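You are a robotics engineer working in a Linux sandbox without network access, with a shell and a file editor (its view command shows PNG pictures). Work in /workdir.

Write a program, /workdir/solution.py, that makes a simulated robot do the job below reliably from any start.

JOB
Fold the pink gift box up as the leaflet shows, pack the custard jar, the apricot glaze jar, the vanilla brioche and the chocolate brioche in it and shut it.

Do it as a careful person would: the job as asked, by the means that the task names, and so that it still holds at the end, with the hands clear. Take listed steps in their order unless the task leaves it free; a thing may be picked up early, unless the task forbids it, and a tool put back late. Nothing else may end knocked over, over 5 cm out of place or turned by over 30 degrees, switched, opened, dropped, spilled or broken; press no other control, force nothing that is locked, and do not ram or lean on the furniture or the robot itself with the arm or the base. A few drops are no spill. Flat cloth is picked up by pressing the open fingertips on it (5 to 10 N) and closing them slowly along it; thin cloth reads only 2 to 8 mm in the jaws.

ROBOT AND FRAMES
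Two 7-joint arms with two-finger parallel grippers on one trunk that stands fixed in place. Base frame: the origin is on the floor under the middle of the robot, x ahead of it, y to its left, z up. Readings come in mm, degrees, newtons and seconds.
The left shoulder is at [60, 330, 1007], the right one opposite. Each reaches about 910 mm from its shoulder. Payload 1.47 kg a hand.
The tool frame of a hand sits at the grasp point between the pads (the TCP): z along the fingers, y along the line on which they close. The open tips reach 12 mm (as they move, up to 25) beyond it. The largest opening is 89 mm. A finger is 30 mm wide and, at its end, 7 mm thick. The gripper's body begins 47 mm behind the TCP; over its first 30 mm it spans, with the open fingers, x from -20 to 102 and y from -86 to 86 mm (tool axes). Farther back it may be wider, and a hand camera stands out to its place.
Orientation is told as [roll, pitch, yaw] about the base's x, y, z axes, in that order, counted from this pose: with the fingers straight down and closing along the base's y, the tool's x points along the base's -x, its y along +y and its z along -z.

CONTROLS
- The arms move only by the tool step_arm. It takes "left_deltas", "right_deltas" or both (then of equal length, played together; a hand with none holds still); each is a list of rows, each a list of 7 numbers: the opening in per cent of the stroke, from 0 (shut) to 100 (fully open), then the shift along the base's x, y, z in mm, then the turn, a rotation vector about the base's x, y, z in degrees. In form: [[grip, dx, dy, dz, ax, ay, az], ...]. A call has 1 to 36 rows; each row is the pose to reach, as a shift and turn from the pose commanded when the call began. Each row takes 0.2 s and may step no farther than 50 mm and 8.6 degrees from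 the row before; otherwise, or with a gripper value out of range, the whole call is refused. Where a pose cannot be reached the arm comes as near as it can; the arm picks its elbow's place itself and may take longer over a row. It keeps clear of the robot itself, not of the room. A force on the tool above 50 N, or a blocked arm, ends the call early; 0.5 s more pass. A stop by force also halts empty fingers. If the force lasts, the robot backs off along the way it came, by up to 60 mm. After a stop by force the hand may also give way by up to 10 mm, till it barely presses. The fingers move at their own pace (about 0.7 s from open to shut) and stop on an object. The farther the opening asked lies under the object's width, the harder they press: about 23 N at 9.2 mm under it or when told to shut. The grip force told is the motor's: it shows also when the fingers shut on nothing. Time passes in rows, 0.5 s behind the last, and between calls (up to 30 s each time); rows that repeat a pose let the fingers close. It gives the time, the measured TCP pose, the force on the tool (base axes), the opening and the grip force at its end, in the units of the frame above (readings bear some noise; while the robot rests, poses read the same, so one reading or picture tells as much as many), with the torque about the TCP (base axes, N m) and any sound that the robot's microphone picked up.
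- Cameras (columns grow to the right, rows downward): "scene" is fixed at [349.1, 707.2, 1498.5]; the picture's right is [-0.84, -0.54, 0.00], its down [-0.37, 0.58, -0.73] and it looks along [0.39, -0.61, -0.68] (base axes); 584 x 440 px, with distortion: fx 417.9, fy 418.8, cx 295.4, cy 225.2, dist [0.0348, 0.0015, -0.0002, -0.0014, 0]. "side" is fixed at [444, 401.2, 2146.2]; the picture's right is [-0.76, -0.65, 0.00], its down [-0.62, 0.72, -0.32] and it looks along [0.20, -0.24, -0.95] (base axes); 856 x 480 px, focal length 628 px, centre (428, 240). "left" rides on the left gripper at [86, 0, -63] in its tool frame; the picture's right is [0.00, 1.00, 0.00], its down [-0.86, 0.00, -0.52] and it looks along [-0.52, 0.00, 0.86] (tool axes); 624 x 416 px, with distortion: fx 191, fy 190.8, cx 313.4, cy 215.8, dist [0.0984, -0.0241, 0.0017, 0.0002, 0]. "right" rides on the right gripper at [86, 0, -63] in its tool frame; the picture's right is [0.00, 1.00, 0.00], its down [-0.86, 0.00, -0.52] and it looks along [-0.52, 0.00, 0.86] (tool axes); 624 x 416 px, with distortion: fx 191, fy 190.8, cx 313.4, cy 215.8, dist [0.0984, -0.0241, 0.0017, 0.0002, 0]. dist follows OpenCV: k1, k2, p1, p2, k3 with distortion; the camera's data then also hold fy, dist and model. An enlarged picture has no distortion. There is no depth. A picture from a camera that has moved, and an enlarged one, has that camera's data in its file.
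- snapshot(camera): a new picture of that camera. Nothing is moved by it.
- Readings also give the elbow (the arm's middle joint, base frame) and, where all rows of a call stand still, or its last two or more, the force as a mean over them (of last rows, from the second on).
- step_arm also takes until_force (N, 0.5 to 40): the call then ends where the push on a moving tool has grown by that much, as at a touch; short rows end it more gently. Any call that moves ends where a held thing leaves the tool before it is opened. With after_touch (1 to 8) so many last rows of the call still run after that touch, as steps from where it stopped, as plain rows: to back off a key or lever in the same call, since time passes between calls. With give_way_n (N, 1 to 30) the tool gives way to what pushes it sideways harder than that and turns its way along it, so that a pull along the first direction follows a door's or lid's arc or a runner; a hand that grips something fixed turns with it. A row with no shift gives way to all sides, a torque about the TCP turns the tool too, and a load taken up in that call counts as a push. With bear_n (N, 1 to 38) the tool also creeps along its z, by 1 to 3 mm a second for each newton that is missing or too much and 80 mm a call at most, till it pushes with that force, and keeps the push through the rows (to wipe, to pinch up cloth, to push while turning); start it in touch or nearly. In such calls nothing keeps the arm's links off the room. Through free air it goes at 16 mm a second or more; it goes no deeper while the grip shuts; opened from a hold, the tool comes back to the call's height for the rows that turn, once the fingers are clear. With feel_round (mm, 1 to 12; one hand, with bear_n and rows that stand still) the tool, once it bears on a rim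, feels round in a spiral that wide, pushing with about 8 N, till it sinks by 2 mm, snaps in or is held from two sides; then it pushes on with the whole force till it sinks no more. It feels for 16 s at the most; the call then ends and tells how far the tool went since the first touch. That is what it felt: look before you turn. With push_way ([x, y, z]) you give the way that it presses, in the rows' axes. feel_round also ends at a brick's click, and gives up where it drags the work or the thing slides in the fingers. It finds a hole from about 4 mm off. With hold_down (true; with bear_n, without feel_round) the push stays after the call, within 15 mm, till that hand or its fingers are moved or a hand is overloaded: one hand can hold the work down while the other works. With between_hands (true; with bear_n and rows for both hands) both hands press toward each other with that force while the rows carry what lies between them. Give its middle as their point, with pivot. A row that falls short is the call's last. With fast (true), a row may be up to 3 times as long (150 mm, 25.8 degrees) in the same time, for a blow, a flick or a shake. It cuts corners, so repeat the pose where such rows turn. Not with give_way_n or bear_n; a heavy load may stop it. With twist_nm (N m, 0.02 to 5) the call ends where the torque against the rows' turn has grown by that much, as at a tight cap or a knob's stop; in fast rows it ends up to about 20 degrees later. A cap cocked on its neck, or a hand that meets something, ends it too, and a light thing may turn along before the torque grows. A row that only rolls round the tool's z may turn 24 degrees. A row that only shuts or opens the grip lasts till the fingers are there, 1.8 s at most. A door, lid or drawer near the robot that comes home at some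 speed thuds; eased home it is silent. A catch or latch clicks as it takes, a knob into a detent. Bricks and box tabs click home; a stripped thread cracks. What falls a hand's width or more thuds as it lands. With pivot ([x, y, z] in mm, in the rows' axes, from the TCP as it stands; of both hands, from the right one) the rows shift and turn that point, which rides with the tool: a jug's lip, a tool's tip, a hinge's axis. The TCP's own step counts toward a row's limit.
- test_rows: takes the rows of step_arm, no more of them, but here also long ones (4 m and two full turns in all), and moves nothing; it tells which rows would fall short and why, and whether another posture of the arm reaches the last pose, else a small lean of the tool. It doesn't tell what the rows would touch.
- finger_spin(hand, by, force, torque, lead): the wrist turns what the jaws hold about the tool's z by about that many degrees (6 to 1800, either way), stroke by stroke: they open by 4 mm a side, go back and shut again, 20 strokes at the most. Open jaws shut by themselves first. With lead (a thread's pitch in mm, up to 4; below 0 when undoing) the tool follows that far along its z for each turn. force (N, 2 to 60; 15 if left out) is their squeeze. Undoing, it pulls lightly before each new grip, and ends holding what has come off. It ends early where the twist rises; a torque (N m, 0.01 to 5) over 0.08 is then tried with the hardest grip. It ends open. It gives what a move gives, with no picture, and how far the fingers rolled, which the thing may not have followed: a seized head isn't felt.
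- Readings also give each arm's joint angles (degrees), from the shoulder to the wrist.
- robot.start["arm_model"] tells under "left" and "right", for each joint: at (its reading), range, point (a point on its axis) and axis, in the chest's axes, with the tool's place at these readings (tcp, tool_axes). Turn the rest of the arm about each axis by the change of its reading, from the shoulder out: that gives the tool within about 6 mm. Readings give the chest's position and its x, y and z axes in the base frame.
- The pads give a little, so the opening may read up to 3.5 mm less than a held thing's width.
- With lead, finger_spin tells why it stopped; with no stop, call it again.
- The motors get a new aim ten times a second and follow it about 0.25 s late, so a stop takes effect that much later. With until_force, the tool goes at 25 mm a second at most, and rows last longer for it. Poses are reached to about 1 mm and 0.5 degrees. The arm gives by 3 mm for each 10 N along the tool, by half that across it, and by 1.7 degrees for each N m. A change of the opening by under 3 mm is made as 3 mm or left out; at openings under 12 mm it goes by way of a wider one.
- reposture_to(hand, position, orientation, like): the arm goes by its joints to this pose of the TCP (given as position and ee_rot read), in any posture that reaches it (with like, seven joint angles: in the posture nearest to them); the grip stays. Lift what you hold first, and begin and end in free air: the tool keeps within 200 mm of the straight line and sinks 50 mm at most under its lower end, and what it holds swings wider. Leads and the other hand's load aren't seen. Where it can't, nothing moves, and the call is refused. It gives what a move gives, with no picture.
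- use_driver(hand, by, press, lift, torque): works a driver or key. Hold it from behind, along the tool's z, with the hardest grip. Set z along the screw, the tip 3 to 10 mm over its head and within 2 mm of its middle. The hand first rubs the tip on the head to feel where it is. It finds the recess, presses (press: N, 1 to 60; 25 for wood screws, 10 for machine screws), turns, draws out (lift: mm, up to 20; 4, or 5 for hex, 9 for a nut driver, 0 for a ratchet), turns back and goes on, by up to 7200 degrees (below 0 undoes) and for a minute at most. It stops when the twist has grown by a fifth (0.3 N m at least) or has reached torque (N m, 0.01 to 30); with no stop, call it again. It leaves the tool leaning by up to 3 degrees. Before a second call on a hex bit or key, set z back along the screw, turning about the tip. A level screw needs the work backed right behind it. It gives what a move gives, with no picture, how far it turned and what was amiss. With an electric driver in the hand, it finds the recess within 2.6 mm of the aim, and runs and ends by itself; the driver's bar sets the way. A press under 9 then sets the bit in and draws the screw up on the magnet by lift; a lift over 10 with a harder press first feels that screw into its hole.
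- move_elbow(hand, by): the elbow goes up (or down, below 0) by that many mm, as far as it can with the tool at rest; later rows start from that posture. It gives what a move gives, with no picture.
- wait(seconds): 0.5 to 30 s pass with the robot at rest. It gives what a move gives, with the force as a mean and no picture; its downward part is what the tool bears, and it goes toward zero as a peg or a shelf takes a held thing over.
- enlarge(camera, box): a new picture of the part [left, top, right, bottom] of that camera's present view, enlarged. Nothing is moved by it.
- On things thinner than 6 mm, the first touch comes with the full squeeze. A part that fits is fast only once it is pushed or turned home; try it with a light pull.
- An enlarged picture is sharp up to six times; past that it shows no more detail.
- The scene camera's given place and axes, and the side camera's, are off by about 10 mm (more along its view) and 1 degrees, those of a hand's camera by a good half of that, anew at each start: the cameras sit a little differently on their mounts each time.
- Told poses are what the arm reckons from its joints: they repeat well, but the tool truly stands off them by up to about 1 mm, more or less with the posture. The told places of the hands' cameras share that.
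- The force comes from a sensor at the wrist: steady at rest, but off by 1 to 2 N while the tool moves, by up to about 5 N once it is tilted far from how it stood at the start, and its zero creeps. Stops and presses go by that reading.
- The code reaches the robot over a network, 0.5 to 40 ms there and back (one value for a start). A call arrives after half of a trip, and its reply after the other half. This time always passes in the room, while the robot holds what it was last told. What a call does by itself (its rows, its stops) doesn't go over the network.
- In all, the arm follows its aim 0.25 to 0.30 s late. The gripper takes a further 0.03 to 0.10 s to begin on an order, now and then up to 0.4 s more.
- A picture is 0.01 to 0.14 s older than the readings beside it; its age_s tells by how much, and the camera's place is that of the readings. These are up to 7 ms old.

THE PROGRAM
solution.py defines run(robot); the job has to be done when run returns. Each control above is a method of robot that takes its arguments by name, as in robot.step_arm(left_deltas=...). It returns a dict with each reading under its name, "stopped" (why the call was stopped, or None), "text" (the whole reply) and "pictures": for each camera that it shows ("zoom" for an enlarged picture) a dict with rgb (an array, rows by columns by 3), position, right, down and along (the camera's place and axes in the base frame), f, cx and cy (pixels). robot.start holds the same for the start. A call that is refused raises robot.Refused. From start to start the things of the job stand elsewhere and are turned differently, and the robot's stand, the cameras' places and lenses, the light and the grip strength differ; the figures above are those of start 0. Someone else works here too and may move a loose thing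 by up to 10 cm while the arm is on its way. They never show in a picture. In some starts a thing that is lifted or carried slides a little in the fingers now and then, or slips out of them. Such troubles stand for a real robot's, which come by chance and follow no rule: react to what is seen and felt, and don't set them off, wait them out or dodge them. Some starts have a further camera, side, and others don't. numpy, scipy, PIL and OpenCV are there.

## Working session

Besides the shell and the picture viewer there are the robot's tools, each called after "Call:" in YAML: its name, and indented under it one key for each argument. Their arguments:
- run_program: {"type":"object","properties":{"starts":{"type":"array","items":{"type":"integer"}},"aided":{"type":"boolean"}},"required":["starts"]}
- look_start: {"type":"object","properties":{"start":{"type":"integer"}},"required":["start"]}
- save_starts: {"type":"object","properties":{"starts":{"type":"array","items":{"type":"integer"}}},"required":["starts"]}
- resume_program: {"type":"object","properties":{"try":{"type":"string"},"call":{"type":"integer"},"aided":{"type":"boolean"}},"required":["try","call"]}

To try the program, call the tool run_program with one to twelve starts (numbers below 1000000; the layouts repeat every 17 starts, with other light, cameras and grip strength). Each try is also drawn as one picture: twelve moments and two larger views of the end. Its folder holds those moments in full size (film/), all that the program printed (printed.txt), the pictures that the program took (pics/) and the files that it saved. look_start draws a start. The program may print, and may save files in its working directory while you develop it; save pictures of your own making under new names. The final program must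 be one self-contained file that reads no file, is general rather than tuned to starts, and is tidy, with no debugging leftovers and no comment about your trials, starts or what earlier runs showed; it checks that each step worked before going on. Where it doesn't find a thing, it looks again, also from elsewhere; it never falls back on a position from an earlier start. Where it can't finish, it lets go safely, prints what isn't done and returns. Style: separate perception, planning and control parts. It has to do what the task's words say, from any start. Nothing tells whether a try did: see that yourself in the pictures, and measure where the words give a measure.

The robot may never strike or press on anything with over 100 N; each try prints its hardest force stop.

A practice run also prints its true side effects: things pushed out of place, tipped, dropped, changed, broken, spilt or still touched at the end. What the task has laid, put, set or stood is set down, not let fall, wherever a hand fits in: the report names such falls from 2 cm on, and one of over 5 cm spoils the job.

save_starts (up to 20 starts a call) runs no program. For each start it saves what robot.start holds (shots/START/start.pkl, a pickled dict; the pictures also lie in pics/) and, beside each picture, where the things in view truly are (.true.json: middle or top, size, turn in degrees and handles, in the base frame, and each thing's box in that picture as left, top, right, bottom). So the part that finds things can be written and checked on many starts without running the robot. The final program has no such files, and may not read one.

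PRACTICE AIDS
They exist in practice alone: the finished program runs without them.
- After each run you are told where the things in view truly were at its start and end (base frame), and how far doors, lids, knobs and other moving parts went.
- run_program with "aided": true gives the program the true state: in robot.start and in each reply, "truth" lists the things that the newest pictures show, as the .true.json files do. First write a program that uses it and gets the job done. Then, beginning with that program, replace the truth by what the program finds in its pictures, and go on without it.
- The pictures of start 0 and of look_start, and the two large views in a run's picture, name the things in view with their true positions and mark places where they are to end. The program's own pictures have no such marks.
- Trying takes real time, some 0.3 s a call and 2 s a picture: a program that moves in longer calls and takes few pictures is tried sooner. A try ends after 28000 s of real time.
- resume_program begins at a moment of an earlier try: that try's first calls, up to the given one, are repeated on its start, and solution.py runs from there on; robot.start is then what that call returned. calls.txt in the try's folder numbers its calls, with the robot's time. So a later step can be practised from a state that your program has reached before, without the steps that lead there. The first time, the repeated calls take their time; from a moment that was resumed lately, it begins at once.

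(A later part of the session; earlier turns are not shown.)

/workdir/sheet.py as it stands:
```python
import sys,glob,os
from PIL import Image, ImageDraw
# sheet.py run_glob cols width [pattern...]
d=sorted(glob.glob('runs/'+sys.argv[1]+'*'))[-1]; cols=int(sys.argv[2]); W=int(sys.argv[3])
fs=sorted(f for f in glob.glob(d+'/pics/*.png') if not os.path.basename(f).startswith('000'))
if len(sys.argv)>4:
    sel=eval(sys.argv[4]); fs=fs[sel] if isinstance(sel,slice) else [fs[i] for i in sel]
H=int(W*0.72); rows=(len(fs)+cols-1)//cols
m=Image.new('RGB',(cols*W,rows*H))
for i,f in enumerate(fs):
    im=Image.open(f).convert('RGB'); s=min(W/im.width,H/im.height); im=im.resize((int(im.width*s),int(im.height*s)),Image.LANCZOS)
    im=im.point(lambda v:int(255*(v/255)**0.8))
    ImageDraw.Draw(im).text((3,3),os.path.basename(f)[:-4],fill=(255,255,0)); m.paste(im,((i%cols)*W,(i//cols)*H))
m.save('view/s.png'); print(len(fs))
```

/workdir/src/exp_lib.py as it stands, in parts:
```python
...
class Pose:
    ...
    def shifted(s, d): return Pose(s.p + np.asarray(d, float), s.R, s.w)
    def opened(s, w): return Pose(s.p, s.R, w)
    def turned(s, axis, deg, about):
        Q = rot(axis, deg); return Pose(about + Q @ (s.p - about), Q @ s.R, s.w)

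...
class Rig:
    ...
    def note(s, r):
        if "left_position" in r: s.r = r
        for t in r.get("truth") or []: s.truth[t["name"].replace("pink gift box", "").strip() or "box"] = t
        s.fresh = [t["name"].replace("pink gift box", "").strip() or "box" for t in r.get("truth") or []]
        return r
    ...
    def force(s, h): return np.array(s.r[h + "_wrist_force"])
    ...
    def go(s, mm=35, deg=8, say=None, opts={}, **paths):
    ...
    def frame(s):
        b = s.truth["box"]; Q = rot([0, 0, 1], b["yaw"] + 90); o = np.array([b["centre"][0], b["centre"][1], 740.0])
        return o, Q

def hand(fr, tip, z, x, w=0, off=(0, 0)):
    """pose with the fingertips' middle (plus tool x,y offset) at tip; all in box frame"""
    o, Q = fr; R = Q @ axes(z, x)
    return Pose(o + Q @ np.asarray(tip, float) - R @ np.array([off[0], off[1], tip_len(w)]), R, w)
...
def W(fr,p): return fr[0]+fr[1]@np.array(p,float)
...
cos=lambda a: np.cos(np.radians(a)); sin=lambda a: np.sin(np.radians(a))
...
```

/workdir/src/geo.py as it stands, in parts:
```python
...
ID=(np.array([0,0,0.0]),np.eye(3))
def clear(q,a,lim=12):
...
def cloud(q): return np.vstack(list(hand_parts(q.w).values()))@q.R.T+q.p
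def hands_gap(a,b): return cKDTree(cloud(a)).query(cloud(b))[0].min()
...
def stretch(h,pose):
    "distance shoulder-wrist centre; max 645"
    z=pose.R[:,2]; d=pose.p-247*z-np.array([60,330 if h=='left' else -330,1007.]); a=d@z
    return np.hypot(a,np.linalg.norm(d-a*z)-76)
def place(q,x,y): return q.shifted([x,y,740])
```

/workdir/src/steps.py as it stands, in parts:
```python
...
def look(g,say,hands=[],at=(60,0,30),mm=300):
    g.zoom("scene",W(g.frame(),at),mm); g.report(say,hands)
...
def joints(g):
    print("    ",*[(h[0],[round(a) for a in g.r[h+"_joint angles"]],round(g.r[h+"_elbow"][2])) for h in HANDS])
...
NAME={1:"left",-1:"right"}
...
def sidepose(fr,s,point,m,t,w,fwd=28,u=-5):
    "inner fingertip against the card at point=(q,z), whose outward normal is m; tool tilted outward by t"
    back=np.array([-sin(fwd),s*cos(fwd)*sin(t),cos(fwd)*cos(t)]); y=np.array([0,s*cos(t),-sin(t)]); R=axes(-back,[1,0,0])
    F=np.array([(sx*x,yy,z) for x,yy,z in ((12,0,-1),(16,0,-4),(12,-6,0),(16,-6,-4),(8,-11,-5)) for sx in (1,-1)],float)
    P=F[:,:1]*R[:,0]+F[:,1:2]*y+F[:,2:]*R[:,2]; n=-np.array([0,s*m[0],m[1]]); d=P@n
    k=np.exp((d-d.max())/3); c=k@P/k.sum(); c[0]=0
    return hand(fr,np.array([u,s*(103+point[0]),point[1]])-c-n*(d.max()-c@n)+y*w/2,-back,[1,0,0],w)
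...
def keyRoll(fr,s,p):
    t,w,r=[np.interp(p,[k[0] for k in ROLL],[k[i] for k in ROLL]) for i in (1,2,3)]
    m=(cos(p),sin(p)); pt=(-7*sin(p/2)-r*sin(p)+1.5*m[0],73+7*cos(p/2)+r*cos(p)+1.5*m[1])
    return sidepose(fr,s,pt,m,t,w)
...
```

```bash
cd /workdir; cat src/exp_lib.py; cat src/steps.py; cat /tmp/e.py
```

```text
import numpy as np, pickle
from scipy.spatial.transform import Rotation as Rot

R0 = np.diag([-1.0, 1.0, -1.0])
HANDS = ("left", "right")
def unit(v):
    v = np.asarray(v, float); return v / np.linalg.norm(v)
def rot(axis, deg): return Rot.from_rotvec(unit(axis) * np.radians(deg)).as_matrix()
def rotvec(R): return np.degrees(Rot.from_matrix(R).as_rotvec())
def from_rpy(rpy): return Rot.from_euler("xyz", rpy, degrees=True).as_matrix() @ R0
def to_rpy(R): return Rot.from_matrix(R @ R0.T).as_euler("xyz", degrees=True)
def tip_len(w): return 55 * np.cos(np.arcsin((w / 2 - 9) / 55)) - 29.9
def axes(z, x):
    z = unit(z); x = np.asarray(x, float); x = unit(x - z * (x @ z)); return np.column_stack([x, np.cross(z, x), z])

class Pose:
    def __init__(s, p, R, w): s.p = np.array(p, float); s.R = np.array(R, float); s.w = float(w)
    def shifted(s, d): return Pose(s.p + np.asarray(d, float), s.R, s.w)
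    def opened(s, w): return Pose(s.p, s.R, w)
    def turned(s, axis, deg, about):
        Q = rot(axis, deg); return Pose(about + Q @ (s.p - about), Q @ s.R, s.w)

def swing_spin(h, q):
    z = q.R[:, 2]; ax = np.cross([0, 0, -1.0], z); n = np.linalg.norm(ax)
    sw = ax / n * np.arctan2(n, -z[2]) if n > 1e-9 else np.zeros(3)
    T = Rot.from_rotvec(-sw).as_matrix() @ q.R @ R0.T
    psi = np.degrees(np.arctan2(T[1, 0], T[0, 0])); sg = 1 if h == "left" else -1
    wr = q.p - 150 * z
    az = np.degrees(np.arctan2(wr[1] - 330 * sg, wr[0] - 60))
    return np.array([np.degrees(sw[0]), np.degrees(sw[1]), az + sg * ((sg * (psi - az)) % 360)])
def from_swing_spin(v): return Rot.from_rotvec(np.radians([v[0], v[1], 0])).as_matrix() @ rot([0, 0, 1], v[2]) @ R0

class Rig:
    def __init__(s, robot):
        s.robot = robot; s.r = robot.start; s.cmd = {}; s.truth = {}
        s.note(robot.start)
        for h in HANDS: s.sync(h, True)
    def note(s, r):
        if "left_position" in r: s.r = r
        for t in r.get("truth") or []: s.truth[t["name"].replace("pink gift box", "").strip() or "box"] = t
        s.fresh = [t["name"].replace("pink gift box", "").strip() or "box" for t in r.get("truth") or []]
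        return r
    def meas(s, h): return Pose(s.r[h + "_position"], from_rpy(s.r[h + "_ee_rot"]), s.r[h + "_opening"])
    def sync(s, h, w=False):
        m = s.meas(h)
        if not w: m.w = s.cmd[h].w
        s.cmd[h] = m
    def force(s, h): return np.array(s.r[h + "_wrist_force"])
    def rows(s, h, poses):
        c = s.cmd[h]
        return [[float(np.clip(q.w / 0.889, 0, 100))] + [float(a) for a in q.p - c.p] + [float(a) for a in rotvec(q.R @ c.R.T)] for q in poses]
    def dense(s, paths, mm, deg):
        n = max(len(p) for p in paths.values()); out = {h: [] for h in paths}
        for i in range(n):
            seg = {h: (s.cmd[h] if i == 0 else p[min(i - 1, len(p) - 1)], p[min(i, len(p) - 1)]) for h, p in paths.items()}
            st = {h: (swing_spin(h, a), swing_spin(h, b)) for h, (a, b) in seg.items()}
            k = max(1, max(int(np.ceil(max(np.linalg.norm(b.p - a.p) / mm, np.linalg.norm(st[h][1] - st[h][0]) / deg * 1.1) - 1e-9)) for h, (a, b) in seg.items()))
            for h, (a, b) in seg.items():
                for j in range(1, k + 1):
                    t = j / k; R = from_swing_spin(st[h][0] + t * (st[h][1] - st[h][0]))
                    ta, tb = a.p + a.R[:, 2] * 20, b.p + b.R[:, 2] * 20
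                    out[h].append(Pose(ta + t * (tb - ta) - R[:, 2] * 20, R, b.w))
        return out
    def go(s, mm=35, deg=8, say=None, opts={}, **paths):
        paths = {h: (p if isinstance(p, list) else [p]) for h, p in paths.items()}
        d = s.dense(paths, mm, deg); n = len(next(iter(d.values()))); i = 0
        while i < n:
            j = min(n, i + 20)
            r = s.note(s.robot.step_arm(**{h + "_deltas": s.rows(h, q[i:j]) for h, q in d.items()}, **opts))
            for h, q in d.items(): s.cmd[h] = q[j - 1]
            extra = [l for l in r["text"].split("\n") if not l.startswith(("left_", "right_", "chest", "time", "left joints", "right joints"))]
            extra = [l for l in extra if "changed by as much" not in l]
            if extra: print("   !", " | ".join(extra)[:300])
            if "out of reach" in r["text"]: raise RuntimeError("out of reach")
            if r["stopped"]:
                for h in d: s.sync(h)
                break
            i = j
        if say: s.report(say, list(paths))
        return r
    def report(s, say, hands=HANDS):
        Q = s.frame()[1]; f = lambda v: ",".join(f"{a:.1f}" for a in Q.T @ v)
        o = f"{say} #{s.robot._n}"
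        for h in HANDS:
            m = s.meas(h)
            o += f" {h[0]}F({f(s.force(h))})"
            if h in hands and np.linalg.norm(m.p - s.cmd[h].p) > 1.5: o += f" e({f(m.p - s.cmd[h].p)})"
            if h in hands and abs(m.w - s.cmd[h].w) > 0.5: o += f" w{m.w:.1f} g{s.r[h+'_gripper_force']}"
        print(o, s.angles())
    def angles(s, only=None):
        ab = lambda n: "".join(w[0] for w in n.split()).upper() if n not in ("lid",) else "lid"
        b = s.truth["box"]
        return "| %d,%d,%d y%d t%d " % (*b["centre"], b["yaw"], b["tilt"]) + " ".join(f"{ab(n)}={s.truth[n]['now']:.0f}" for n in sorted(s.fresh) if "now" in s.truth[n] and (abs(s.truth[n]['now']) > 1.5))
    def zoom(s, cam, point, mm):
        c = (s.robot.start.get("pictures") or {}).get(cam) or s.cams[cam]
        d = np.asarray(point) - c["position"]; z = d @ c["along"]
        x = c["cx"] + c["f"] * (d @ c["right"]) / z; y = c["cy"] + c["f"] * (d @ c["down"]) / z; r = c["f"] * mm / z
        H, W = c["rgb"].shape[:2]
        return s.note(s.robot.enlarge(camera=cam, box=[int(max(0, x - r)), int(max(0, y - r)), int(min(W, x + r)), int(min(H, y + r))]))
    def frame(s):
        b = s.truth["box"]; Q = rot([0, 0, 1], b["yaw"] + 90); o = np.array([b["centre"][0], b["centre"][1], 740.0])
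        return o, Q

def hand(fr, tip, z, x, w=0, off=(0, 0)):
    """pose with the fingertips' middle (plus tool x,y offset) at tip; all in box frame"""
    o, Q = fr; R = Q @ axes(z, x)
    return Pose(o + Q @ np.asarray(tip, float) - R @ np.array([off[0], off[1], tip_len(w)]), R, w)
def lean(d, deg):
    """tool z that points down and by deg toward horizontal direction d"""
    a = np.radians(deg); d = unit([d[0], d[1], 0]); return d * np.sin(a) + np.array([0, 0, -np.cos(a)])

def touch(g,h,d,f=3,mm=2):
    return g.go(**{h:g.cmd[h].shifted(d)},mm=mm,opts=dict(until_force=f))
def W(fr,p): return fr[0]+fr[1]@np.array(p,float)
def tipof(g,h,fr):
    m=g.meas(h); return np.round(fr[1].T@(m.p+m.R[:,2]*tip_len(m.w)-fr[0]),1)
cos=lambda a: np.cos(np.radians(a)); sin=lambda a: np.sin(np.radians(a))
UP=np.array([0,0,1.0])
def straddle(fr,H,d,xdir,a_in,z_in,tilt,w,side=0):
    """inner finger's pad tip at a_in inside hinge point H (outward direction d), tool tilted so the outer finger rises"""
    d=np.array([d[0],d[1],0.0]); y=d*cos(tilt)+UP*sin(tilt); z=-UP*cos(tilt)+d*sin(tilt)
    Pi=np.array([H[0],H[1],0.0])-d*a_in+UP*z_in
    return hand(fr,Pi+y*w/2,z,xdir,w)
def pinch(fr,H,d,xdir,ang,r,w,off=0):
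    """jaws round a panel hinged at H standing at ang; fingertips r from the hinge"""
    d=np.array([d[0],d[1],0.0]); e=d*cos(ang)+UP*sin(ang); n=-d*sin(ang)+UP*cos(ang)
    return hand(fr,np.array([H[0],H[1],1.5])+e*r+n*off,-e,xdir,w)
EDGE=460
def look(g,say,hands=[],at=(60,0,30),mm=300):
    g.zoom("scene",W(g.frame(),at),mm); g.report(say,hands)
def drag(g,target,yaw=0):
    fr=g.frame(); to=(np.array([target[0],target[1],740.0]),rot([0,0,1],yaw))
    P=lambda f,z:hand(f,[0,140,z],[0,0,-1],[0,-1,0],85)
    g.go(left=[P(fr,120),P(fr,15)]); g.go(left=P(fr,-3),mm=4,say="press")
    g.go(left=P(to,-3),mm=10,deg=3,say="drag"); g.go(left=P(to,15)); g.go(left=P(to,15)); g.go(left=P(to,150))
    look(g,"dragged")
TIP=np.array([(sx*x,sy*y,z) for x,y,z in ((12,6,0),(16,6,-4),(8,11,-5),(16,6,-25),(8,11,-25)) for sx in (1,-1) for sy in (1,-1)],float)
def against(fr,point,n,z,x):
    "closed fingertips touching the plane through point from its -n side"
    R=axes(z,x); n=unit(n); P=TIP@R.T; d=P@n
    k=np.exp((d-d.max())/3)*(TIP[:,2]>-6); c=k@P/k.sum()
    return hand(fr,np.asarray(point,float)-c-n*(d.max()-c@n),z,x)
def lidpush(fr,a,elev,az,v,r):
    "fingertip behind the lid at polar angle a"
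    e=np.array([cos(a),0,sin(a)]); n=np.array([-sin(a),0,cos(a)])
    back=np.array([cos(elev)*sin(az),cos(elev)*cos(az),sin(elev)])
    return against(fr,np.array([64,v,1.5])+e*r-n*1.5,n,-back,[0,-1,1])
def holder(fr,u,v,z,az=0,l=52,cam=1):
    d=np.array([cos(az),sin(az),0]); return hand(fr,[u,v,z+6*sin(l)],lean(d,l),np.cross(UP,d)*cam)
KB=[(20,22,-8,112,135),(40,22,0,116,133),(60,22,10,120,133),(90,30,18,120,135),(105,50,38,116,135),(118,70,60,85,110),(128,82,80,65,62),(140,90,80,60,58),(175,90,80,60,58)]
def keyB(fr,a): return lidpush(fr,*[np.interp(a,[k[0] for k in KB],[k[i] for k in KB]) for i in range(5)])
def back_wall(g):
    fr=g.frame(); ue=EDGE-fr[0][0]; lev=ue+116
    S=lambda a,dz=0:hand(fr,[ue-lev*cos(a)-3*sin(a)-6,-35,3*cos(a)-lev*sin(a)+dz],[0,0,-1],[0,1,0])
    L=keyB(fr,20); out=fr[1]@np.array([0,65,0.0])
    g.go(left=[L.shifted(out+[0,0,100]),L.shifted(out)],right=[S(0,100),S(0,12)])
    joints(g)
    g.go(right=[S(0),S(13,-1),S(26,-1.5)],mm=3); look(g,"seesaw",["right"])
    g.go(left=L,mm=15,say="under")
    g.go(right=[S(13),S(0,10)],mm=4); g.go(right=S(0,90)); look(g,"rests")
    fr=g.frame()
    H=lambda z:holder(fr,-28,-5,z,az=25)
    g.go(right=[H(90),H(30)]); g.go(right=H(-8),mm=5); look(g,"hold",["right"]); joints(g)
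    arc=lambda a,b:[keyB(fr,x) for x in np.linspace(a,b,int(abs(b-a)/4)+2)]
    for a,b in ((20,70),(70,120),(120,145),(145,168),(168,140),(140,115),(115,95),(95,75)):
        g.go(left=arc(a,b),mm=15); look(g,f"a{b}",["left"])
    joints(g)
    g.go(left=[g.cmd["left"].shifted([0,80,20]),g.cmd["left"].shifted([-50,150,150])],right=[H(15),H(80).shifted([-40,-60,60])]); look(g,"done")
def joints(g):
    print("    ",*[(h[0],[round(a) for a in g.r[h+"_joint angles"]],round(g.r[h+"_elbow"][2])) for h in HANDS])
def home(g,hands=HANDS,reset=True):
    P={h:Pose([400,380*(1 if h=="left" else -1),1080],axes([0,0,-1],[1,0,0]),0) for h in hands}
    g.go(mm=45,**P)
    for h in hands if reset else []:
        g.note(g.robot.reposture_to(hand=h,position=P[h].p.tolist(),orientation=[0,0,180],like=[-8,-20,0,120,0,80,0])); g.cmd[h]=P[h]
def sidehold(fr,u,v,z,s=1,l=48,az=10):
    "closed fingers on the base, leaning in from side s, camera toward the lid"
    return against(fr,[u,v*s,z],[0,0,-1],lean([sin(az),-s*cos(az)],l),[1,0,0])
def keyF(fr,a,v=40,az=35,l=55):
    r=np.interp(a,[0,45],[52,55]); e=np.array([-cos(a),0,sin(a)]); n=np.array([sin(a),0,cos(a)])
    return against(fr,np.array([-64,v,1.5])+e*r-n*1.5,n,lean([cos(az),sin(az)],l),np.cross(lean([cos(az),sin(az)],l),[0,1,0]))
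def front_wall(g,top=146):
    fr=g.frame(); H=lambda u,z:sidehold(fr,u,88,z)
    arc=lambda a,b:[keyF(fr,x) for x in np.linspace(a,b,int(abs(b-a)/4)+2)]
    S=keyF(fr,-10); out=fr[1]@np.array([-45,0,0.0])
    g.go(left=[H(0,150).shifted([-30,60,0]),H(0,15)],right=[S.shifted(out+[0,0,150]),S.shifted(out)]); joints(g)
    g.go(left=H(0,-5),right=S,mm=8); look(g,"hold",["left"])
    g.go(right=arc(-10,110),mm=15); look(g,"a110",["right"])
    g.go(right=arc(110,50),mm=15); look(g,"a50",["right"])
    if 1:
        g.go(right=arc(50,110),mm=15); g.note(g.robot.wait(seconds=30)); look(g,"held30",["right"])
        g.go(right=arc(110,50),mm=15); look(g,"a50",["right"])
        g.go(right=(arc(50,110)+arc(110,50))*3,mm=15); look(g,"cycled",["right"])
    g.go(left=[H(0,12),H(35,12)]); g.go(left=H(35,-5),mm=5)
    for a,b in ((50,135),(135,top),(top,65)):
        g.go(right=arc(a,b),mm=15); look(g,f"a{b}",["right"])
    g.go(left=[H(35,15),H(20,60).shifted([0,60,60])],right=[g.cmd["right"].shifted([-30,-30,40]),g.cmd["right"].shifted([-30,-60,150])]); look(g,"done")
def earpush(fr,w,s,b,z,x,A=85,h=36,r=44):
    nw=np.array([-w*sin(A),0,cos(A)]); V=np.array([0,s,0.0])
    e=V*cos(b)+nw*sin(b); n=-V*sin(b)+nw*cos(b)
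    return against(fr,np.array([w*(64+h*cos(A)),s*100,1.5+h*sin(A)])+r*e-1.5*n,n,z,x)
def attitude(s,l,az,roll):
    "leaning in from side s by l, turned toward the lid by az; roll 0 = camera on top, 90 = camera toward the lid"
    d=np.array([sin(az),-s*cos(az),0]); z=lean(d,l); return z,rot(z,-s*roll)@axes(z,d)[:,0]
def midhold(fr,s,z,u=0,v=35):
    return against(fr,[u,s*v,z],[0,0,-1],*attitude(s,15,0,180))
NAME={1:"left",-1:"right"}
def shift_box(g,s,x,y):
    h=NAME[s]; fr=g.frame(); d=np.array([x,y,740.0])-fr[0]
    g.go(**{h:[midhold(fr,s,160,v=0),midhold(fr,s,12,v=0)]}); g.go(**{h:midhold(fr,s,-1,v=0)},mm=5)
    g.go(**{h:g.cmd[h].shifted(d)},mm=10); g.go(**{h:g.cmd[h].shifted([0,0,14])},mm=10); look(g,"shifted")
def ears(g,s,top=142,hold=10):
    h,o=NAME[s],NAME[-s]; fr=g.frame()
    if g.cmd[o].p[2]>850: g.go(**{o:midhold(fr,-s,160)})
    g.go(**{o:midhold(fr,-s,12)}); g.go(**{o:midhold(fr,-s,-4)},mm=5)
    for w,att,b0 in ((1,(55,0,90),-38),(-1,(40,-15,0),-20)):
        K=lambda b:earpush(fr,w,s,b,*attitude(s,*att)); arc=lambda a,b:[K(x) for x in np.linspace(a,b,int(abs(b-a)/8)+2)]
        out=fr[1]@np.array([0,s*50,0.0])
        g.go(**{h:[K(b0).shifted(out+[0,0,80]),K(b0).shifted(out),K(b0)]})
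        for a,b in ((b0,45),(45,100),(100,top)): g.go(**{h:arc(a,b)},mm=12); look(g,f"ear{b}",[h],at=(0,s*100,40),mm=130)
        g.note(g.robot.wait(seconds=hold))
        g.go(**{h:arc(top,60)+[K(60).shifted(out+[0,0,40])]},mm=12); look(g,"back",[h],at=(0,s*100,40),mm=130)
    joints(g)
def sidepose(fr,s,point,m,t,w,fwd=28,u=-5):
    "inner fingertip against the card at point=(q,z), whose outward normal is m; tool tilted outward by t"
    back=np.array([-sin(fwd),s*cos(fwd)*sin(t),cos(fwd)*cos(t)]); y=np.array([0,s*cos(t),-sin(t)]); R=axes(-back,[1,0,0])
    F=np.array([(sx*x,yy,z) for x,yy,z in ((12,0,-1),(16,0,-4),(12,-6,0),(16,-6,-4),(8,-11,-5)) for sx in (1,-1)],float)
    P=F[:,:1]*R[:,0]+F[:,1:2]*y+F[:,2:]*R[:,2]; n=-np.array([0,s*m[0],m[1]]); d=P@n
    k=np.exp((d-d.max())/3); c=k@P/k.sum(); c[0]=0
    return hand(fr,np.array([u,s*(103+point[0]),point[1]])-c-n*(d.max()-c@n)+y*w/2,-back,[1,0,0],w)
def keyLift(fr,s,a):
    r=np.interp(a,[0,90],[112,122]); m=(sin(a),-cos(a)); u=np.interp(a,[55,92],[-58,-5])
    drop=np.interp(a,[0,35],[14,0])
    return sidepose(fr,s,(r*cos(a)+(1.5+drop)*m[0],1.5+r*sin(a)+(1.5+drop)*m[1]),m,np.interp(a,[0,60],[52,62]),0,u=u)
ROLL=[(0,62,0,45),(15,62,35,45),(30,60,58,45),(60,42,60,45),(90,20,55,45),(120,7,48,45),(150,0,31,42),(170,0,17,38),(180,0,10,38)]
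def keyRoll(fr,s,p):
    t,w,r=[np.interp(p,[k[0] for k in ROLL],[k[i] for k in ROLL]) for i in (1,2,3)]
    m=(cos(p),sin(p)); pt=(-7*sin(p/2)-r*sin(p)+1.5*m[0],73+7*cos(p/2)+r*cos(p)+1.5*m[1])
    return sidepose(fr,s,pt,m,t,w)
def side_wall(g,s):
    h,o=NAME[s],NAME[-s]; fr=g.frame(); L=lambda say:look(g,say,[h],at=(0,s*110,50),mm=120)
    g.go(**{o:midhold(fr,-s,12,v=30)}); g.go(**{o:midhold(fr,-s,-6,v=30)},mm=5)
    S=keyLift(fr,s,-5); out=fr[1]@np.array([-45,0,0.0])
    g.go(**{h:[S.shifted(out+[0,0,120]),S.shifted(out)]}); g.go(**{h:S},mm=15); joints(g)
    for a,b in ((-5,40),(40,90)): g.go(**{h:[keyLift(fr,s,x) for x in np.arange(a,b+1,5)]},mm=15); L(f"lift{b}")
    for a,b in ((0,60),(60,90),(90,120),(120,150),(150,170),(170,180)): g.go(**{h:[keyRoll(fr,s,x) for x in np.arange(a,b+1,5)]},mm=8); L(f"roll{b}")
    g.go(**{h:[g.cmd[h].opened(6)]*3}); L("squeeze")
    g.go(**{h:[g.cmd[h].opened(30)]*3}); L("open"); joints(g)
    g.go(**{h:g.cmd[h].shifted([-40,0,90])}); L("up")
def run(robot):
    g = Rig(robot); g.cams={"scene":g.note(robot.snapshot(camera="scene"))["pictures"]["scene"]}
    g.go(right=g.cmd["right"].shifted([0,0,15]),left=g.cmd["left"].shifted([-30,80,80])); look(g,"go")
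    fr=g.frame(); d=np.array([EDGE+32,175,740.0])-fr[0]
    g.go(right=midhold(fr,-1,12,v=0)); g.go(right=midhold(fr,-1,-1,v=0),mm=5)
    g.go(right=g.cmd["right"].shifted(d),mm=10); g.go(right=g.cmd["right"].shifted([0,0,14]),mm=10); look(g,"shifted")
    side_wall(g,1)
```

Call:
resume_program:
  try: "022_start0"
  call: 145
  aided: true

```text
start 0: the program ran to its end; ended at 493 s after 35 calls; force stops 0; side effects: giftbox is still touched; giftbox left inner is still touched; picture: runs/023_start0/film.png
truly, at the start (base frame, mm): pink gift box middle [562.0, 131.0, 741.0], turned -84.0 degrees; custard jar middle [673.0, -223.0, 774.0], turned -175.0 degrees; pink gift box inside top [566.0, 132.0, 743.0], turned -84.0 degrees; apricot glaze jar middle [771.0, -304.0, 774.0], turned -175.0 degrees; vanilla brioche middle [762.0, -215.0, 774.0], turned 5.0 degrees; chocolate brioche middle [681.0, -313.0, 774.0], turned 5.0 degrees; pink gift box front wall middle [463.0, 121.0, 741.0], turned to 0.0 degrees (shut 90.0, open 0.0); pink gift box right front ear middle [477.0, -7.0, 741.0], turned to 0.0 degrees (shut 90.0, open 0.0); pink gift box left front ear middle [451.0, 249.0, 741.0], turned to -0.0 degrees (shut 90.0, open 0.0); pink gift box right outer wall middle [576.0, -7.0, 741.0], turned to 0.0 degrees (shut 90.0, open 0.0); pink gift box left outer wall middle [548.0, 270.0, 741.0], turned to 0.0 degrees (shut 90.0, open 0.0); pink gift box right wall top middle [580.0, -46.0, 741.0], turned to 0.0 degrees (shut 90.0, open 0.0); pink gift box back wall middle [661.0, 141.0, 741.0], turned to -0.0 degrees (shut 90.0, open 0.0); pink gift box left wall top middle [544.0, 308.0, 741.0], turned to 0.0 degrees (shut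 90.0, open 0.0); pink gift box right inner wall middle [584.0, -84.0, 741.0], turned to 0.0 degrees (shut 90.0, open 0.0); pink gift box right back ear middle [673.0, 13.0, 741.0], turned to 0.0 degrees (shut 90.0, open 0.0)
truly, at the end (base frame, mm): pink gift box middle [497.0, 175.0, 741.0], turned -92.0 degrees; custard jar middle [673.0, -223.0, 774.0], turned -175.0 degrees; pink gift box inside top [501.0, 174.0, 743.0], turned -92.0 degrees; apricot glaze jar middle [771.0, -304.0, 774.0], turned -175.0 degrees; vanilla brioche middle [762.0, -215.0, 774.0], turned 5.0 degrees; chocolate brioche middle [681.0, -313.0, 774.0], turned 5.0 degrees; pink gift box left inner wall middle [501.0, 277.0, 832.0], turned to 60.6 degrees (shut 90.0, open 0.0); pink gift box left wall top middle [502.0, 306.0, 810.0], turned to 21.1 degrees (shut 90.0, open 0.0); pink gift box front wall middle [420.0, 178.0, 774.0], turned to 68.3 degrees (shut 90.0, open 0.0); pink gift box back wall middle [572.0, 171.0, 775.0], turned to 72.3 degrees (shut 90.0, open 0.0); pink gift box left front ear middle [451.0, 278.0, 784.0], turned to 86.2 degrees (shut 90.0, open 0.0); pink gift box left outer wall middle [502.0, 292.0, 774.0], turned to 66.4 degrees (shut 90.0, open 0.0); pink gift box left back ear middle [548.0, 276.0, 783.0], turned to 81.8 degrees (shut 90.0, open 0.0); pink gift box right outer wall middle [491.0, 36.0, 742.0], turned to 0.0 degrees (shut 90.0, open 0.0); pink gift box right front ear middle [414.0, 49.0, 773.0], turned to -1.2 degrees (shut 90.0, open 0.0); pink gift box right back ear middle [573.0, 43.0, 772.0], turned to -15.0 degrees (shut 90.0, open 0.0)
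truly, parts that move: pink gift box front wall turns from 90 (shut) to 0 (open) degrees: 0 at the start, -4.8 to 135.1 on the way, 68.3 at the end; pink gift box right front ear turns from 90 (shut) to 0 (open) degrees: 0 at the start, -1.4 to 2.5 on the way, -1.2 at the end; pink gift box left front ear turns from 90 (shut) to 0 (open) degrees: -0 at the start, -1.5 to 146.8 on the way, 86.2 at the end; pink gift box right outer wall turns from 90 (shut) to 0 (open) degrees: 0 at the start, 0 to 0.6 on the way, 0 at the end; pink gift box left outer wall turns from 90 (shut) to 0 (open) degrees: 0 at the start, 0 to 95.9 on the way, 66.4 at the end; pink gift box right wall top turns from 90 (shut) to 0 (open) degrees: 0 at the start, 0 to 0 on the way, 0 at the end; pink gift box back wall turns from 90 (shut) to 0 (open) degrees: -0 at the start, -1 to 149.7 on the way, 72.3 at the end; pink gift box left wall top turns from 90 (shut) to 0 (open) degrees: 0 at the start, 0 to 38.3 on the way, 21.1 at the end
go #4 lF(-0.1,0.1,0.0) rF(-0.2,0.1,-0.1) | 533,164,742 y-93 t0 BW=75 FW=68 LBE=82 LFE=86 lid=-7 RBE=-18
shifted #9 lF(-0.3,-0.0,0.0) rF(-0.2,0.2,0.0) | 498,175,742 y-94 t0 BW=74 FW=68 LBE=81 LFE=86 lid=-7 RBE=-17
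     ('l', [-53, 33, 15, 136, 69, 52, -93], 1225) ('r', [28, 44, 21, 95, -7, 32, 141], 1184)
lift40 #16 lF(-0.4,1.1,-0.6) rF(-3.4,-4.0,21.7) | 502,177,741 y-95 t0 BW=74 FW=68 LBE=81 LFE=86 LIW=5 LOW=34 LWT=6 RBE=-16
lift90 #18 lF(-0.2,0.8,0.7) rF(-3.3,-4.1,21.9) | 503,177,741 y-95 t0 BW=74 FW=68 LBE=89 LFE=89 LIW=4 LLW=7 LOW=88 LWT=5
roll60 #20 lF(-0.4,1.6,2.1) w58.4 g0.6 rF(-3.2,-3.9,21.8) | 503,177,741 y-95 t0 BW=74 FW=68 LBE=109 LFE=107 LIW=14 LLW=7 LOW=95 LWT=38
roll90 #22 lF(0.3,1.5,3.7) w55.6 g0.0 rF(-3.2,-3.8,21.5) | 503,177,741 y-95 t0 BW=73 FW=68 LBE=110 LFE=108 LIW=45 LOW=96 LWT=38 RBE=-16
roll120 #24 lF(-0.8,-2.0,24.0) e(3.2,-3.1,7.4) w54.2 g11.2 rF(-2.3,-2.9,21.2) | 503,177,741 y-95 t0 BW=73 FW=68 LBE=104 LFE=100 LIW=91 LOW=94 LWT=16 RBE=-16
roll150 #26 lF(9.0,-6.9,27.6) e(8.7,-8.6,13.0) w61.6 g17.6 rF(-2.1,-2.5,20.6) | 503,177,741 y-95 t0 BW=72 FW=67 LBE=92 LFE=89 LIW=102 LOW=90 LWT=11 RBE=-15
roll170 #28 lF(11.1,-14.2,25.6) e(10.3,-14.6,13.2) w66.5 g17.0 rF(-1.6,0.1,19.8) | 502,179,741 y-95 t0 BW=72 FW=68 LBE=90 LFE=89 LIW=102 LOW=90 LWT=11 RBE=-15
   ! stopped in row 3 (left hand): the held thing left the tool; the commanded pose is now the measured one
roll180 #30 lF(0.4,0.8,5.0) w50.8 g7.3 rF(-0.2,-0.6,1.1) | 501,180,742 y-95 t0 BW=72 FW=68 LBE=89 LFE=89 LIW=93 LOW=89 LWT=16 RBE=-15
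squeeze #32 lF(0.2,0.7,4.8) w50.4 g6.6 rF(-0.2,-0.9,1.6) | 501,180,742 y-95 t0 BW=72 FW=68 LBE=89 LFE=89 LIW=93 LOW=89 LWT=17 RBE=-16
open #34 lF(1.3,1.1,4.2) w50.4 g5.8 rF(-0.5,-0.7,1.7) | 501,180,742 y-95 t0 BW=72 FW=68 LBE=89 LFE=90 LIW=93 LOW=89 LWT=17 RBE=-16
     ('l', [36, 12, -15, 138, 124, -6, -108], 1282) ('r', [28, 44, 21, 95, -6, 31, 141], 1184)
   ! stopped in row 3 (left hand): the held thing left the tool; the commanded pose is now the measured one
up #36 lF(-0.3,0.2,0.7) w31.8 g0.1 rF(-0.9,-1.1,2.4) | 497,175,741 y-92 t0 BW=72 FW=68 LBE=82 LFE=86 LIW=61 LOW=66 LWT=21 RBE=-15
```

```bash
cd /workdir; python sheet.py 023_start0 4 400; ls runs/023_start0/pics | head -40; cat src/geo.py
```

```text
14
176_scene.json
176_scene.png
178_zoom.json
178_zoom.png
183_zoom.json
183_zoom.png
190_zoom.json
190_zoom.png
192_zoom.json
192_zoom.png
195_zoom.json
195_zoom.png
197_zoom.json
197_zoom.png
199_zoom.json
199_zoom.png
201_zoom.json
201_zoom.png
203_zoom.json
203_zoom.png
205_zoom.json
205_zoom.png
207_zoom.json
207_zoom.png
209_zoom.json
209_zoom.png
211_zoom.json
211_zoom.png
import numpy as np, pickle
from scipy.spatial import cKDTree
from exp_lib import *
EAR=[(66,100),(66,154),(70,158.5),(116,158.5),(129.5,134),(132,100)]
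WING=[(136.5,92),(138,100),(143,112),(152,124),(168,139),(189,152.5),(229,152.5),(251,92)]
TUCK=[(258,87),(300,87),(311,84),(319,76),(322,65)]
def rect(a,b,c,d): return [(a,c),(b,c),(b,d),(a,d)]
PAN={'base':(None,None,None,rect(-64,64,-103,103)),
 'FW':('base',(-64,0),(-1,0),rect(-134,-64,-100,100)),'BW':('base',(64,0),(1,0),rect(64,134,-100,100)),
 'lid':('BW',(134,0),(1,0),rect(134,258,-92,92)),'TF':('lid',(258,0),(1,0),TUCK+[(u,-v) for u,v in TUCK[::-1]])}
for n,s in (('L',1),('R',-1)):
    m=lambda P,k=1:[(k*u,s*v) for u,v in P]
    PAN[n+'FE']=('FW',(0,100*s),(0,s),m(EAR,-1)); PAN[n+'BE']=('BW',(0,100*s),(0,s),m(EAR))
    PAN[n+'LW']=('lid',(0,92*s),(0,s),m(WING)); PAN[n+'OW']=('base',(0,103*s),(0,s),m(rect(-64.5,64.5,103,174.5)))
    PAN[n+'WT']=(n+'OW',(0,174.5*s),(0,s),m(rect(-61,61,174.5,181.5))); PAN[n+'IW']=(n+'WT',(0,181.5*s),(0,s),m([(-60.5,181.5),(60.5,181.5),(58,250),(-58,250)]))
def frames(a):
    T={}
    for n,(par,h,d,_) in PAN.items():
        if par is None: T[n]=(np.eye(3),np.zeros(3)); continue
        Q=rot(np.cross([d[0],d[1],0],[0,0,1]),a.get(n,0)); H=np.array([h[0],h[1],1.5]); R,t=T[par]
        T[n]=(R@Q,R@(H-Q@H)+t)
    return T
def on(a,n,u,v,z=0):
    R,t=frames(a)[n]; return R@np.array([u,v,z],float)+t
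def poly_dist(P,q):
    P=np.array(P,float); A=P; B=np.roll(P,-1,0); e=B-A
    w=q[:,None,:]-A; t=np.clip((w*e).sum(-1)/(e*e).sum(-1),0,1); d=np.linalg.norm(w-t[...,None]*e,axis=-1).min(1)
    c=e[:,0]*w[...,1]-e[:,1]*w[...,0]; ins=(c>=0).all(1)|(c<=0).all(1)
    return np.where(ins,0,d)
def panel_dist(a,pts):
    out={}
    for n,(R,t) in frames(a).items():
        q=(pts-t)@R; out[n]=np.hypot(poly_dist(PAN[n][3],q[:,:2]),q[:,2]-1.5)-1.5
    return out
def slab(lo,hi,step=5):
    g=[np.linspace(a,b,max(2,int(np.ceil((b-a)/step))+1)) for a,b in zip(lo,hi)]; P=np.stack(np.meshgrid(*g,indexing='ij'),-1).reshape(-1,3)
    return P[((P==np.array(lo))|(P==np.array(hi))).any(1)]
def ring(z0,z1,f,step=7):
    return np.vstack([f(z) for z in np.arange(z0,z1-1e-6,-step)])
_cache={}
def hand_parts(w):
    w=round(w)
    if w in _cache: return _cache[w]
    T=tip_len(w); h=w/2; f=[]; k=[]
    for s in (1,-1):
        F=np.vstack([slab([-15.5,h,T-38],[15.5,h+6,T],3),slab([-8,h+6,T-40],[8,h+11,T-5],3)]); f.append(F*[1,s,1])
        def bar(a,b,r,x): return np.vstack([slab([-x,p[0]-r,p[1]-r],[x,p[0]+r,p[1]+r],6) for p in np.linspace(a,b,7)])
        K=np.vstack([bar((h+11,T-46),(h+26,T-61),5,13),bar((h+11,T-46),(20,-76),5,14),bar((h+26,T-61),(max(h+36,50),-72-(89-w)*0.15),5,8)]); k.append(K*[1,s,1])
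    an=np.radians(np.arange(0,360,9)); 
    def body(z):
        t=(-47-z)/103; a=20+19*t; b=52-10*max(0,t-0.6)/0.4; e=0.5+0.5*t
        return np.column_stack([a*np.sign(np.cos(an))*abs(np.cos(an))**e,b*np.sign(np.sin(an))*abs(np.sin(an))**e,np.full(len(an),z)])
    B=np.vstack([ring(-47,-150,body),slab([-18,-48,-48],[18,48,-47]),ring(-150,-290,lambda z:np.column_stack([44*np.cos(an),44*np.sin(an),np.full(len(an),z)]),10),slab([-54,-17,-112],[-28,17,-74])])
    C=np.vstack([slab([72,-15,-88],[108,15,-54])]+[slab(p-6,p+6,12) for p in np.linspace(np.array([85.,0,-78]),np.array([30.,0,-115]),8)])
    _cache[w]={'f+':f[0],'f-':f[1],'link':np.vstack(k),'body':B,'cam':C}; return _cache[w]
ID=(np.array([0,0,0.0]),np.eye(3))
def clear(q,a,lim=12):
    "q: pose in box frame (built with fr=ID). lists near pairs"
    out=[]
    for part,P in hand_parts(q.w).items():
        X=P@q.R.T+q.p
        for n,d in panel_dist(a,X).items():
            if d.min()<lim: out.append(f"{part}/{n}:{d.min():.0f}")
        if X[:,2].min()<lim-3 and part[0]!='f': out.append(f"{part}/table:{X[:,2].min():.0f}")
    return " ".join(out)
def cloud(q): return np.vstack(list(hand_parts(q.w).values()))@q.R.T+q.p
def hands_gap(a,b): return cKDTree(cloud(a)).query(cloud(b))[0].min()
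AM=pickle.load(open('/workdir/shots/0/start.pkl','rb'))['arm_model']
def fk(h,q):
    m=AM[h]; R=np.eye(3); t=np.zeros(3); pts=[]; ax=[]
    for i in range(7):
        p=np.array(m['point'][i])+[0,0,1007]; pts.append(R@p+t); ax.append(R@unit(m['axis'][i]))
        Q=rot(m['axis'][i],q[i]-m['at'][i]); t=R@(p-Q@p)+t; R=R@Q
    return R@(np.array(m['tcp'])+[0,0,1007])+t, R@np.array(m['tool_axes']).T, np.array(pts), np.array(ax)
def ik(h,pose,q0,n=80):
    q=np.array(q0,float); lo,hi=np.array(AM[h]['range']).T
    for _ in range(n):
        p,R,pts,ax=fk(h,q); e=np.r_[pose.p-p,np.radians(rotvec(pose.R@R.T))*200]
        if np.linalg.norm(e)<0.3: break
        J=np.vstack([np.cross(ax,p-pts).T,ax.T*200]); dq=np.degrees(J.T@np.linalg.solve(J@J.T+100*np.eye(6),e))
        q=np.clip(q+dq*min(1,10/abs(dq).max()),lo+1,hi-1)
    return q,np.linalg.norm(e)
def stretch(h,pose):
    "distance shoulder-wrist centre; max 645"
    z=pose.R[:,2]; d=pose.p-247*z-np.array([60,330 if h=='left' else -330,1007.]); a=d@z
    return np.hypot(a,np.linalg.norm(d-a*z)-76)
def place(q,x,y): return q.shifted([x,y,740])
```

View /workdir/view/s.png

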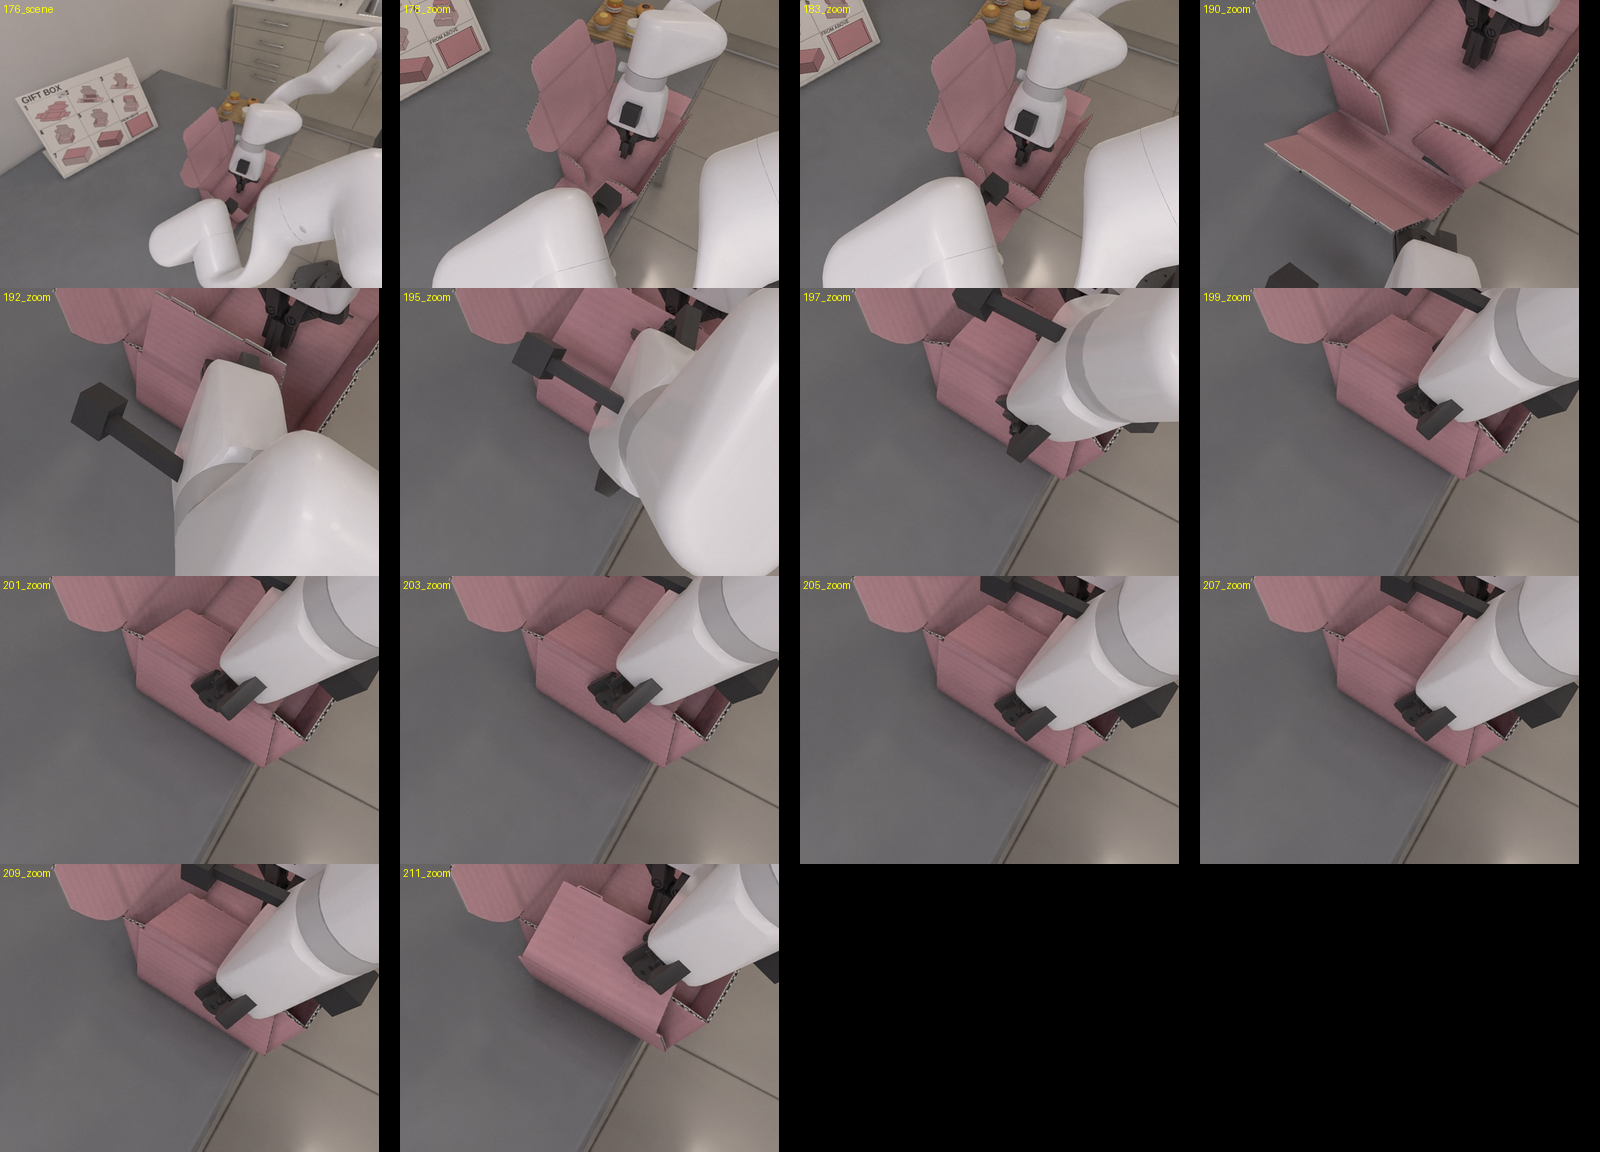

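```bash
cd /workdir
cat >> src/steps.py <<'E'
def pinchF(fr,s,A,w,v=45,h=38,l=35,dz=0):
    e=np.array([-cos(A),0,sin(A)]); V=np.array([0,s,0.0]); back=e*cos(l)+V*sin(l)
    q=hand(fr,np.array([-64,s*v,1.5+dz])+e*h,-back,e*sin(l)-V*cos(l),0); return q.opened(w)
def grab_front(g,s,A):
    h=NAME[s]; fr=g.frame(); P=pinchF(fr,s,A,45)
    g.go(**{h:[P.shifted([0,0,110]),pinchF(fr,s,A,45,h=95),P]}); g.go(**{h:[P.opened(0)]*4}); look(g,"pinched",[h],at=(0,0,40),mm=170)
    g.go(**{h:[pinchF(fr,s,a,0) for a in np.linspace(A,92,6)]},mm=8); look(g,"upright",[h],at=(0,0,40),mm=170)
    return fr
def keyLift(fr,s,a):
    r=np.interp(a,[10,90],[125,120]); m=(sin(a),-cos(a))
    return sidepose(fr,s,(r*cos(a)+1.5*m[0],1.5+r*sin(a)+1.5*m[1]),m,np.interp(a,[10,60],[60,62]),0,fwd=np.interp(a,[10,80],[10,28]))
def side_wall(g,s,fr):
    h,o=NAME[s],NAME[-s]; L=lambda say:look(g,say,[h],at=(0,s*110,50),mm=120)
    H=pinchF(fr,-s,92,0); T=H.turned(fr[1][:,0],8*s,W(fr,[0,-s*103,0]))
    S=keyLift(fr,s,10); out=fr[1]@np.array([0,s*45,0.0])
    g.go(**{h:[S.shifted(out+[0,0,120]),S.shifted(out)]}); g.go(**{o:T},deg=3); L("tilted")
    g.go(**{h:S},mm=15); g.go(**{o:[H,pinchF(fr,-s,92,0,dz=-4)]},deg=3); joints(g); L("under")
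    for a,b in ((10,50),(50,90)): g.go(**{h:[keyLift(fr,s,x) for x in np.arange(a,b+1,5)]},mm=15); L(f"lift{b}")
    for a,b in ((0,60),(60,90),(90,120),(120,150),(150,170),(170,180)):
        g.go(**{h:[keyRoll(fr,s,x) for x in np.arange(a,b+1,5)]},mm=8); L(f"roll{b}")
        if np.linalg.norm(g.force(h))>20: break
    g.go(**{h:[g.cmd[h].opened(6)]*3}); L("squeeze")
    g.go(**{h:[g.cmd[h].opened(30)]*3}); L("open"); joints(g)
    g.go(**{h:g.cmd[h].shifted([-40,0,90])}); L("up")
E
cat > /tmp/e.py <<'E'
def run(robot):
    g = Rig(robot); g.cams={"scene":g.note(robot.snapshot(camera="scene"))["pictures"]["scene"]}
    g.go(right=g.cmd["right"].shifted([0,0,110]),left=g.cmd["left"].shifted([-30,80,80])); look(g,"go")
    grab_front(g,-1,68); joints(g)
    to=(np.array([540,190,740.0]),np.eye(3))
    g.go(right=pinchF(to,-1,92,0),mm=10,deg=2); look(g,"moved",["right"])
    side_wall(g,1,to)
E
cat src/exp_lib.py src/steps.py /tmp/e.py > solution.py
cd src; python - <<'E'
from geo import *
exec(open('steps.py').read())
a=dict(FW=92,BW=76,LFE=86,LBE=82,lid=-6)
H=pinchF(ID,-1,92,0); print('hold',clear(H,a), stretch('right',place(H,540,190)), stretch('right',place(H,540,300)))
print('open',clear(pinchF(ID,-1,68,45),dict(a,FW=68)))
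for x in (10,20,40,60,90):
    q=keyLift(ID,1,x); print(x,clear(q,dict(a,LOW=x)),round(cloud(q)[:,2].min()),round(hands_gap(q,H)))
for p in (0,30,60,90,120,150,180):
    q=keyRoll(ID,1,p); print(p,clear(q,dict(a,LOW=90,LWT=p/2,LIW=p/2,LFE=90,LBE=90)),round(hands_gap(q,H)))
E
```

```text
hold f+/FW:-1 f-/FW:-1 link/FW:4 460.64572819614796 535.2247202589454
open 
10 f+/LIW:-1 f-/LIW:4 link/LIW:10 link/table:9 body/table:-1 -1 259
20 f+/LIW:-1 f-/LIW:8 link/LIW:8 19 251
40 f+/LIW:-0 f-/LIW:9 link/LIW:8 55 218
60 f+/LIW:-0 f-/LIW:5 82 178
90 f+/LIW:-1 f-/LIW:1 101 116
0 f+/LIW:-1 f-/LIW:1 115
30 f+/LIW:-1 f-/LFE:9 f-/LOW:5 f-/LWT:8 94
60 f+/LIW:-1 f-/LFE:5 f-/LOW:2 f-/LWT:10 75
90 f+/LIW:-1 f-/LFE:4 f-/LOW:1 f-/LWT:6 46
120 f+/LIW:-1 f-/LFE:4 f-/LBE:11 f-/LOW:1 f-/LWT:4 f-/LIW:10 31
150 f+/LIW:-1 f-/LFE:3 f-/LBE:7 f-/LOW:-0 f-/LWT:0 f-/LIW:7 link/LFE:11 link/LOW:6 link/LWT:6 39
180 f+/LFE:4 f+/LBE:6 f+/LOW:7 f+/LWT:0 f+/LIW:-0 f-/LFE:3 f-/LBE:5 f-/LOW:-0 f-/LWT:0 f-/LIW:7 link/LFE:9 link/LOW:6 link/LWT:6 link/LIW:6 51
```

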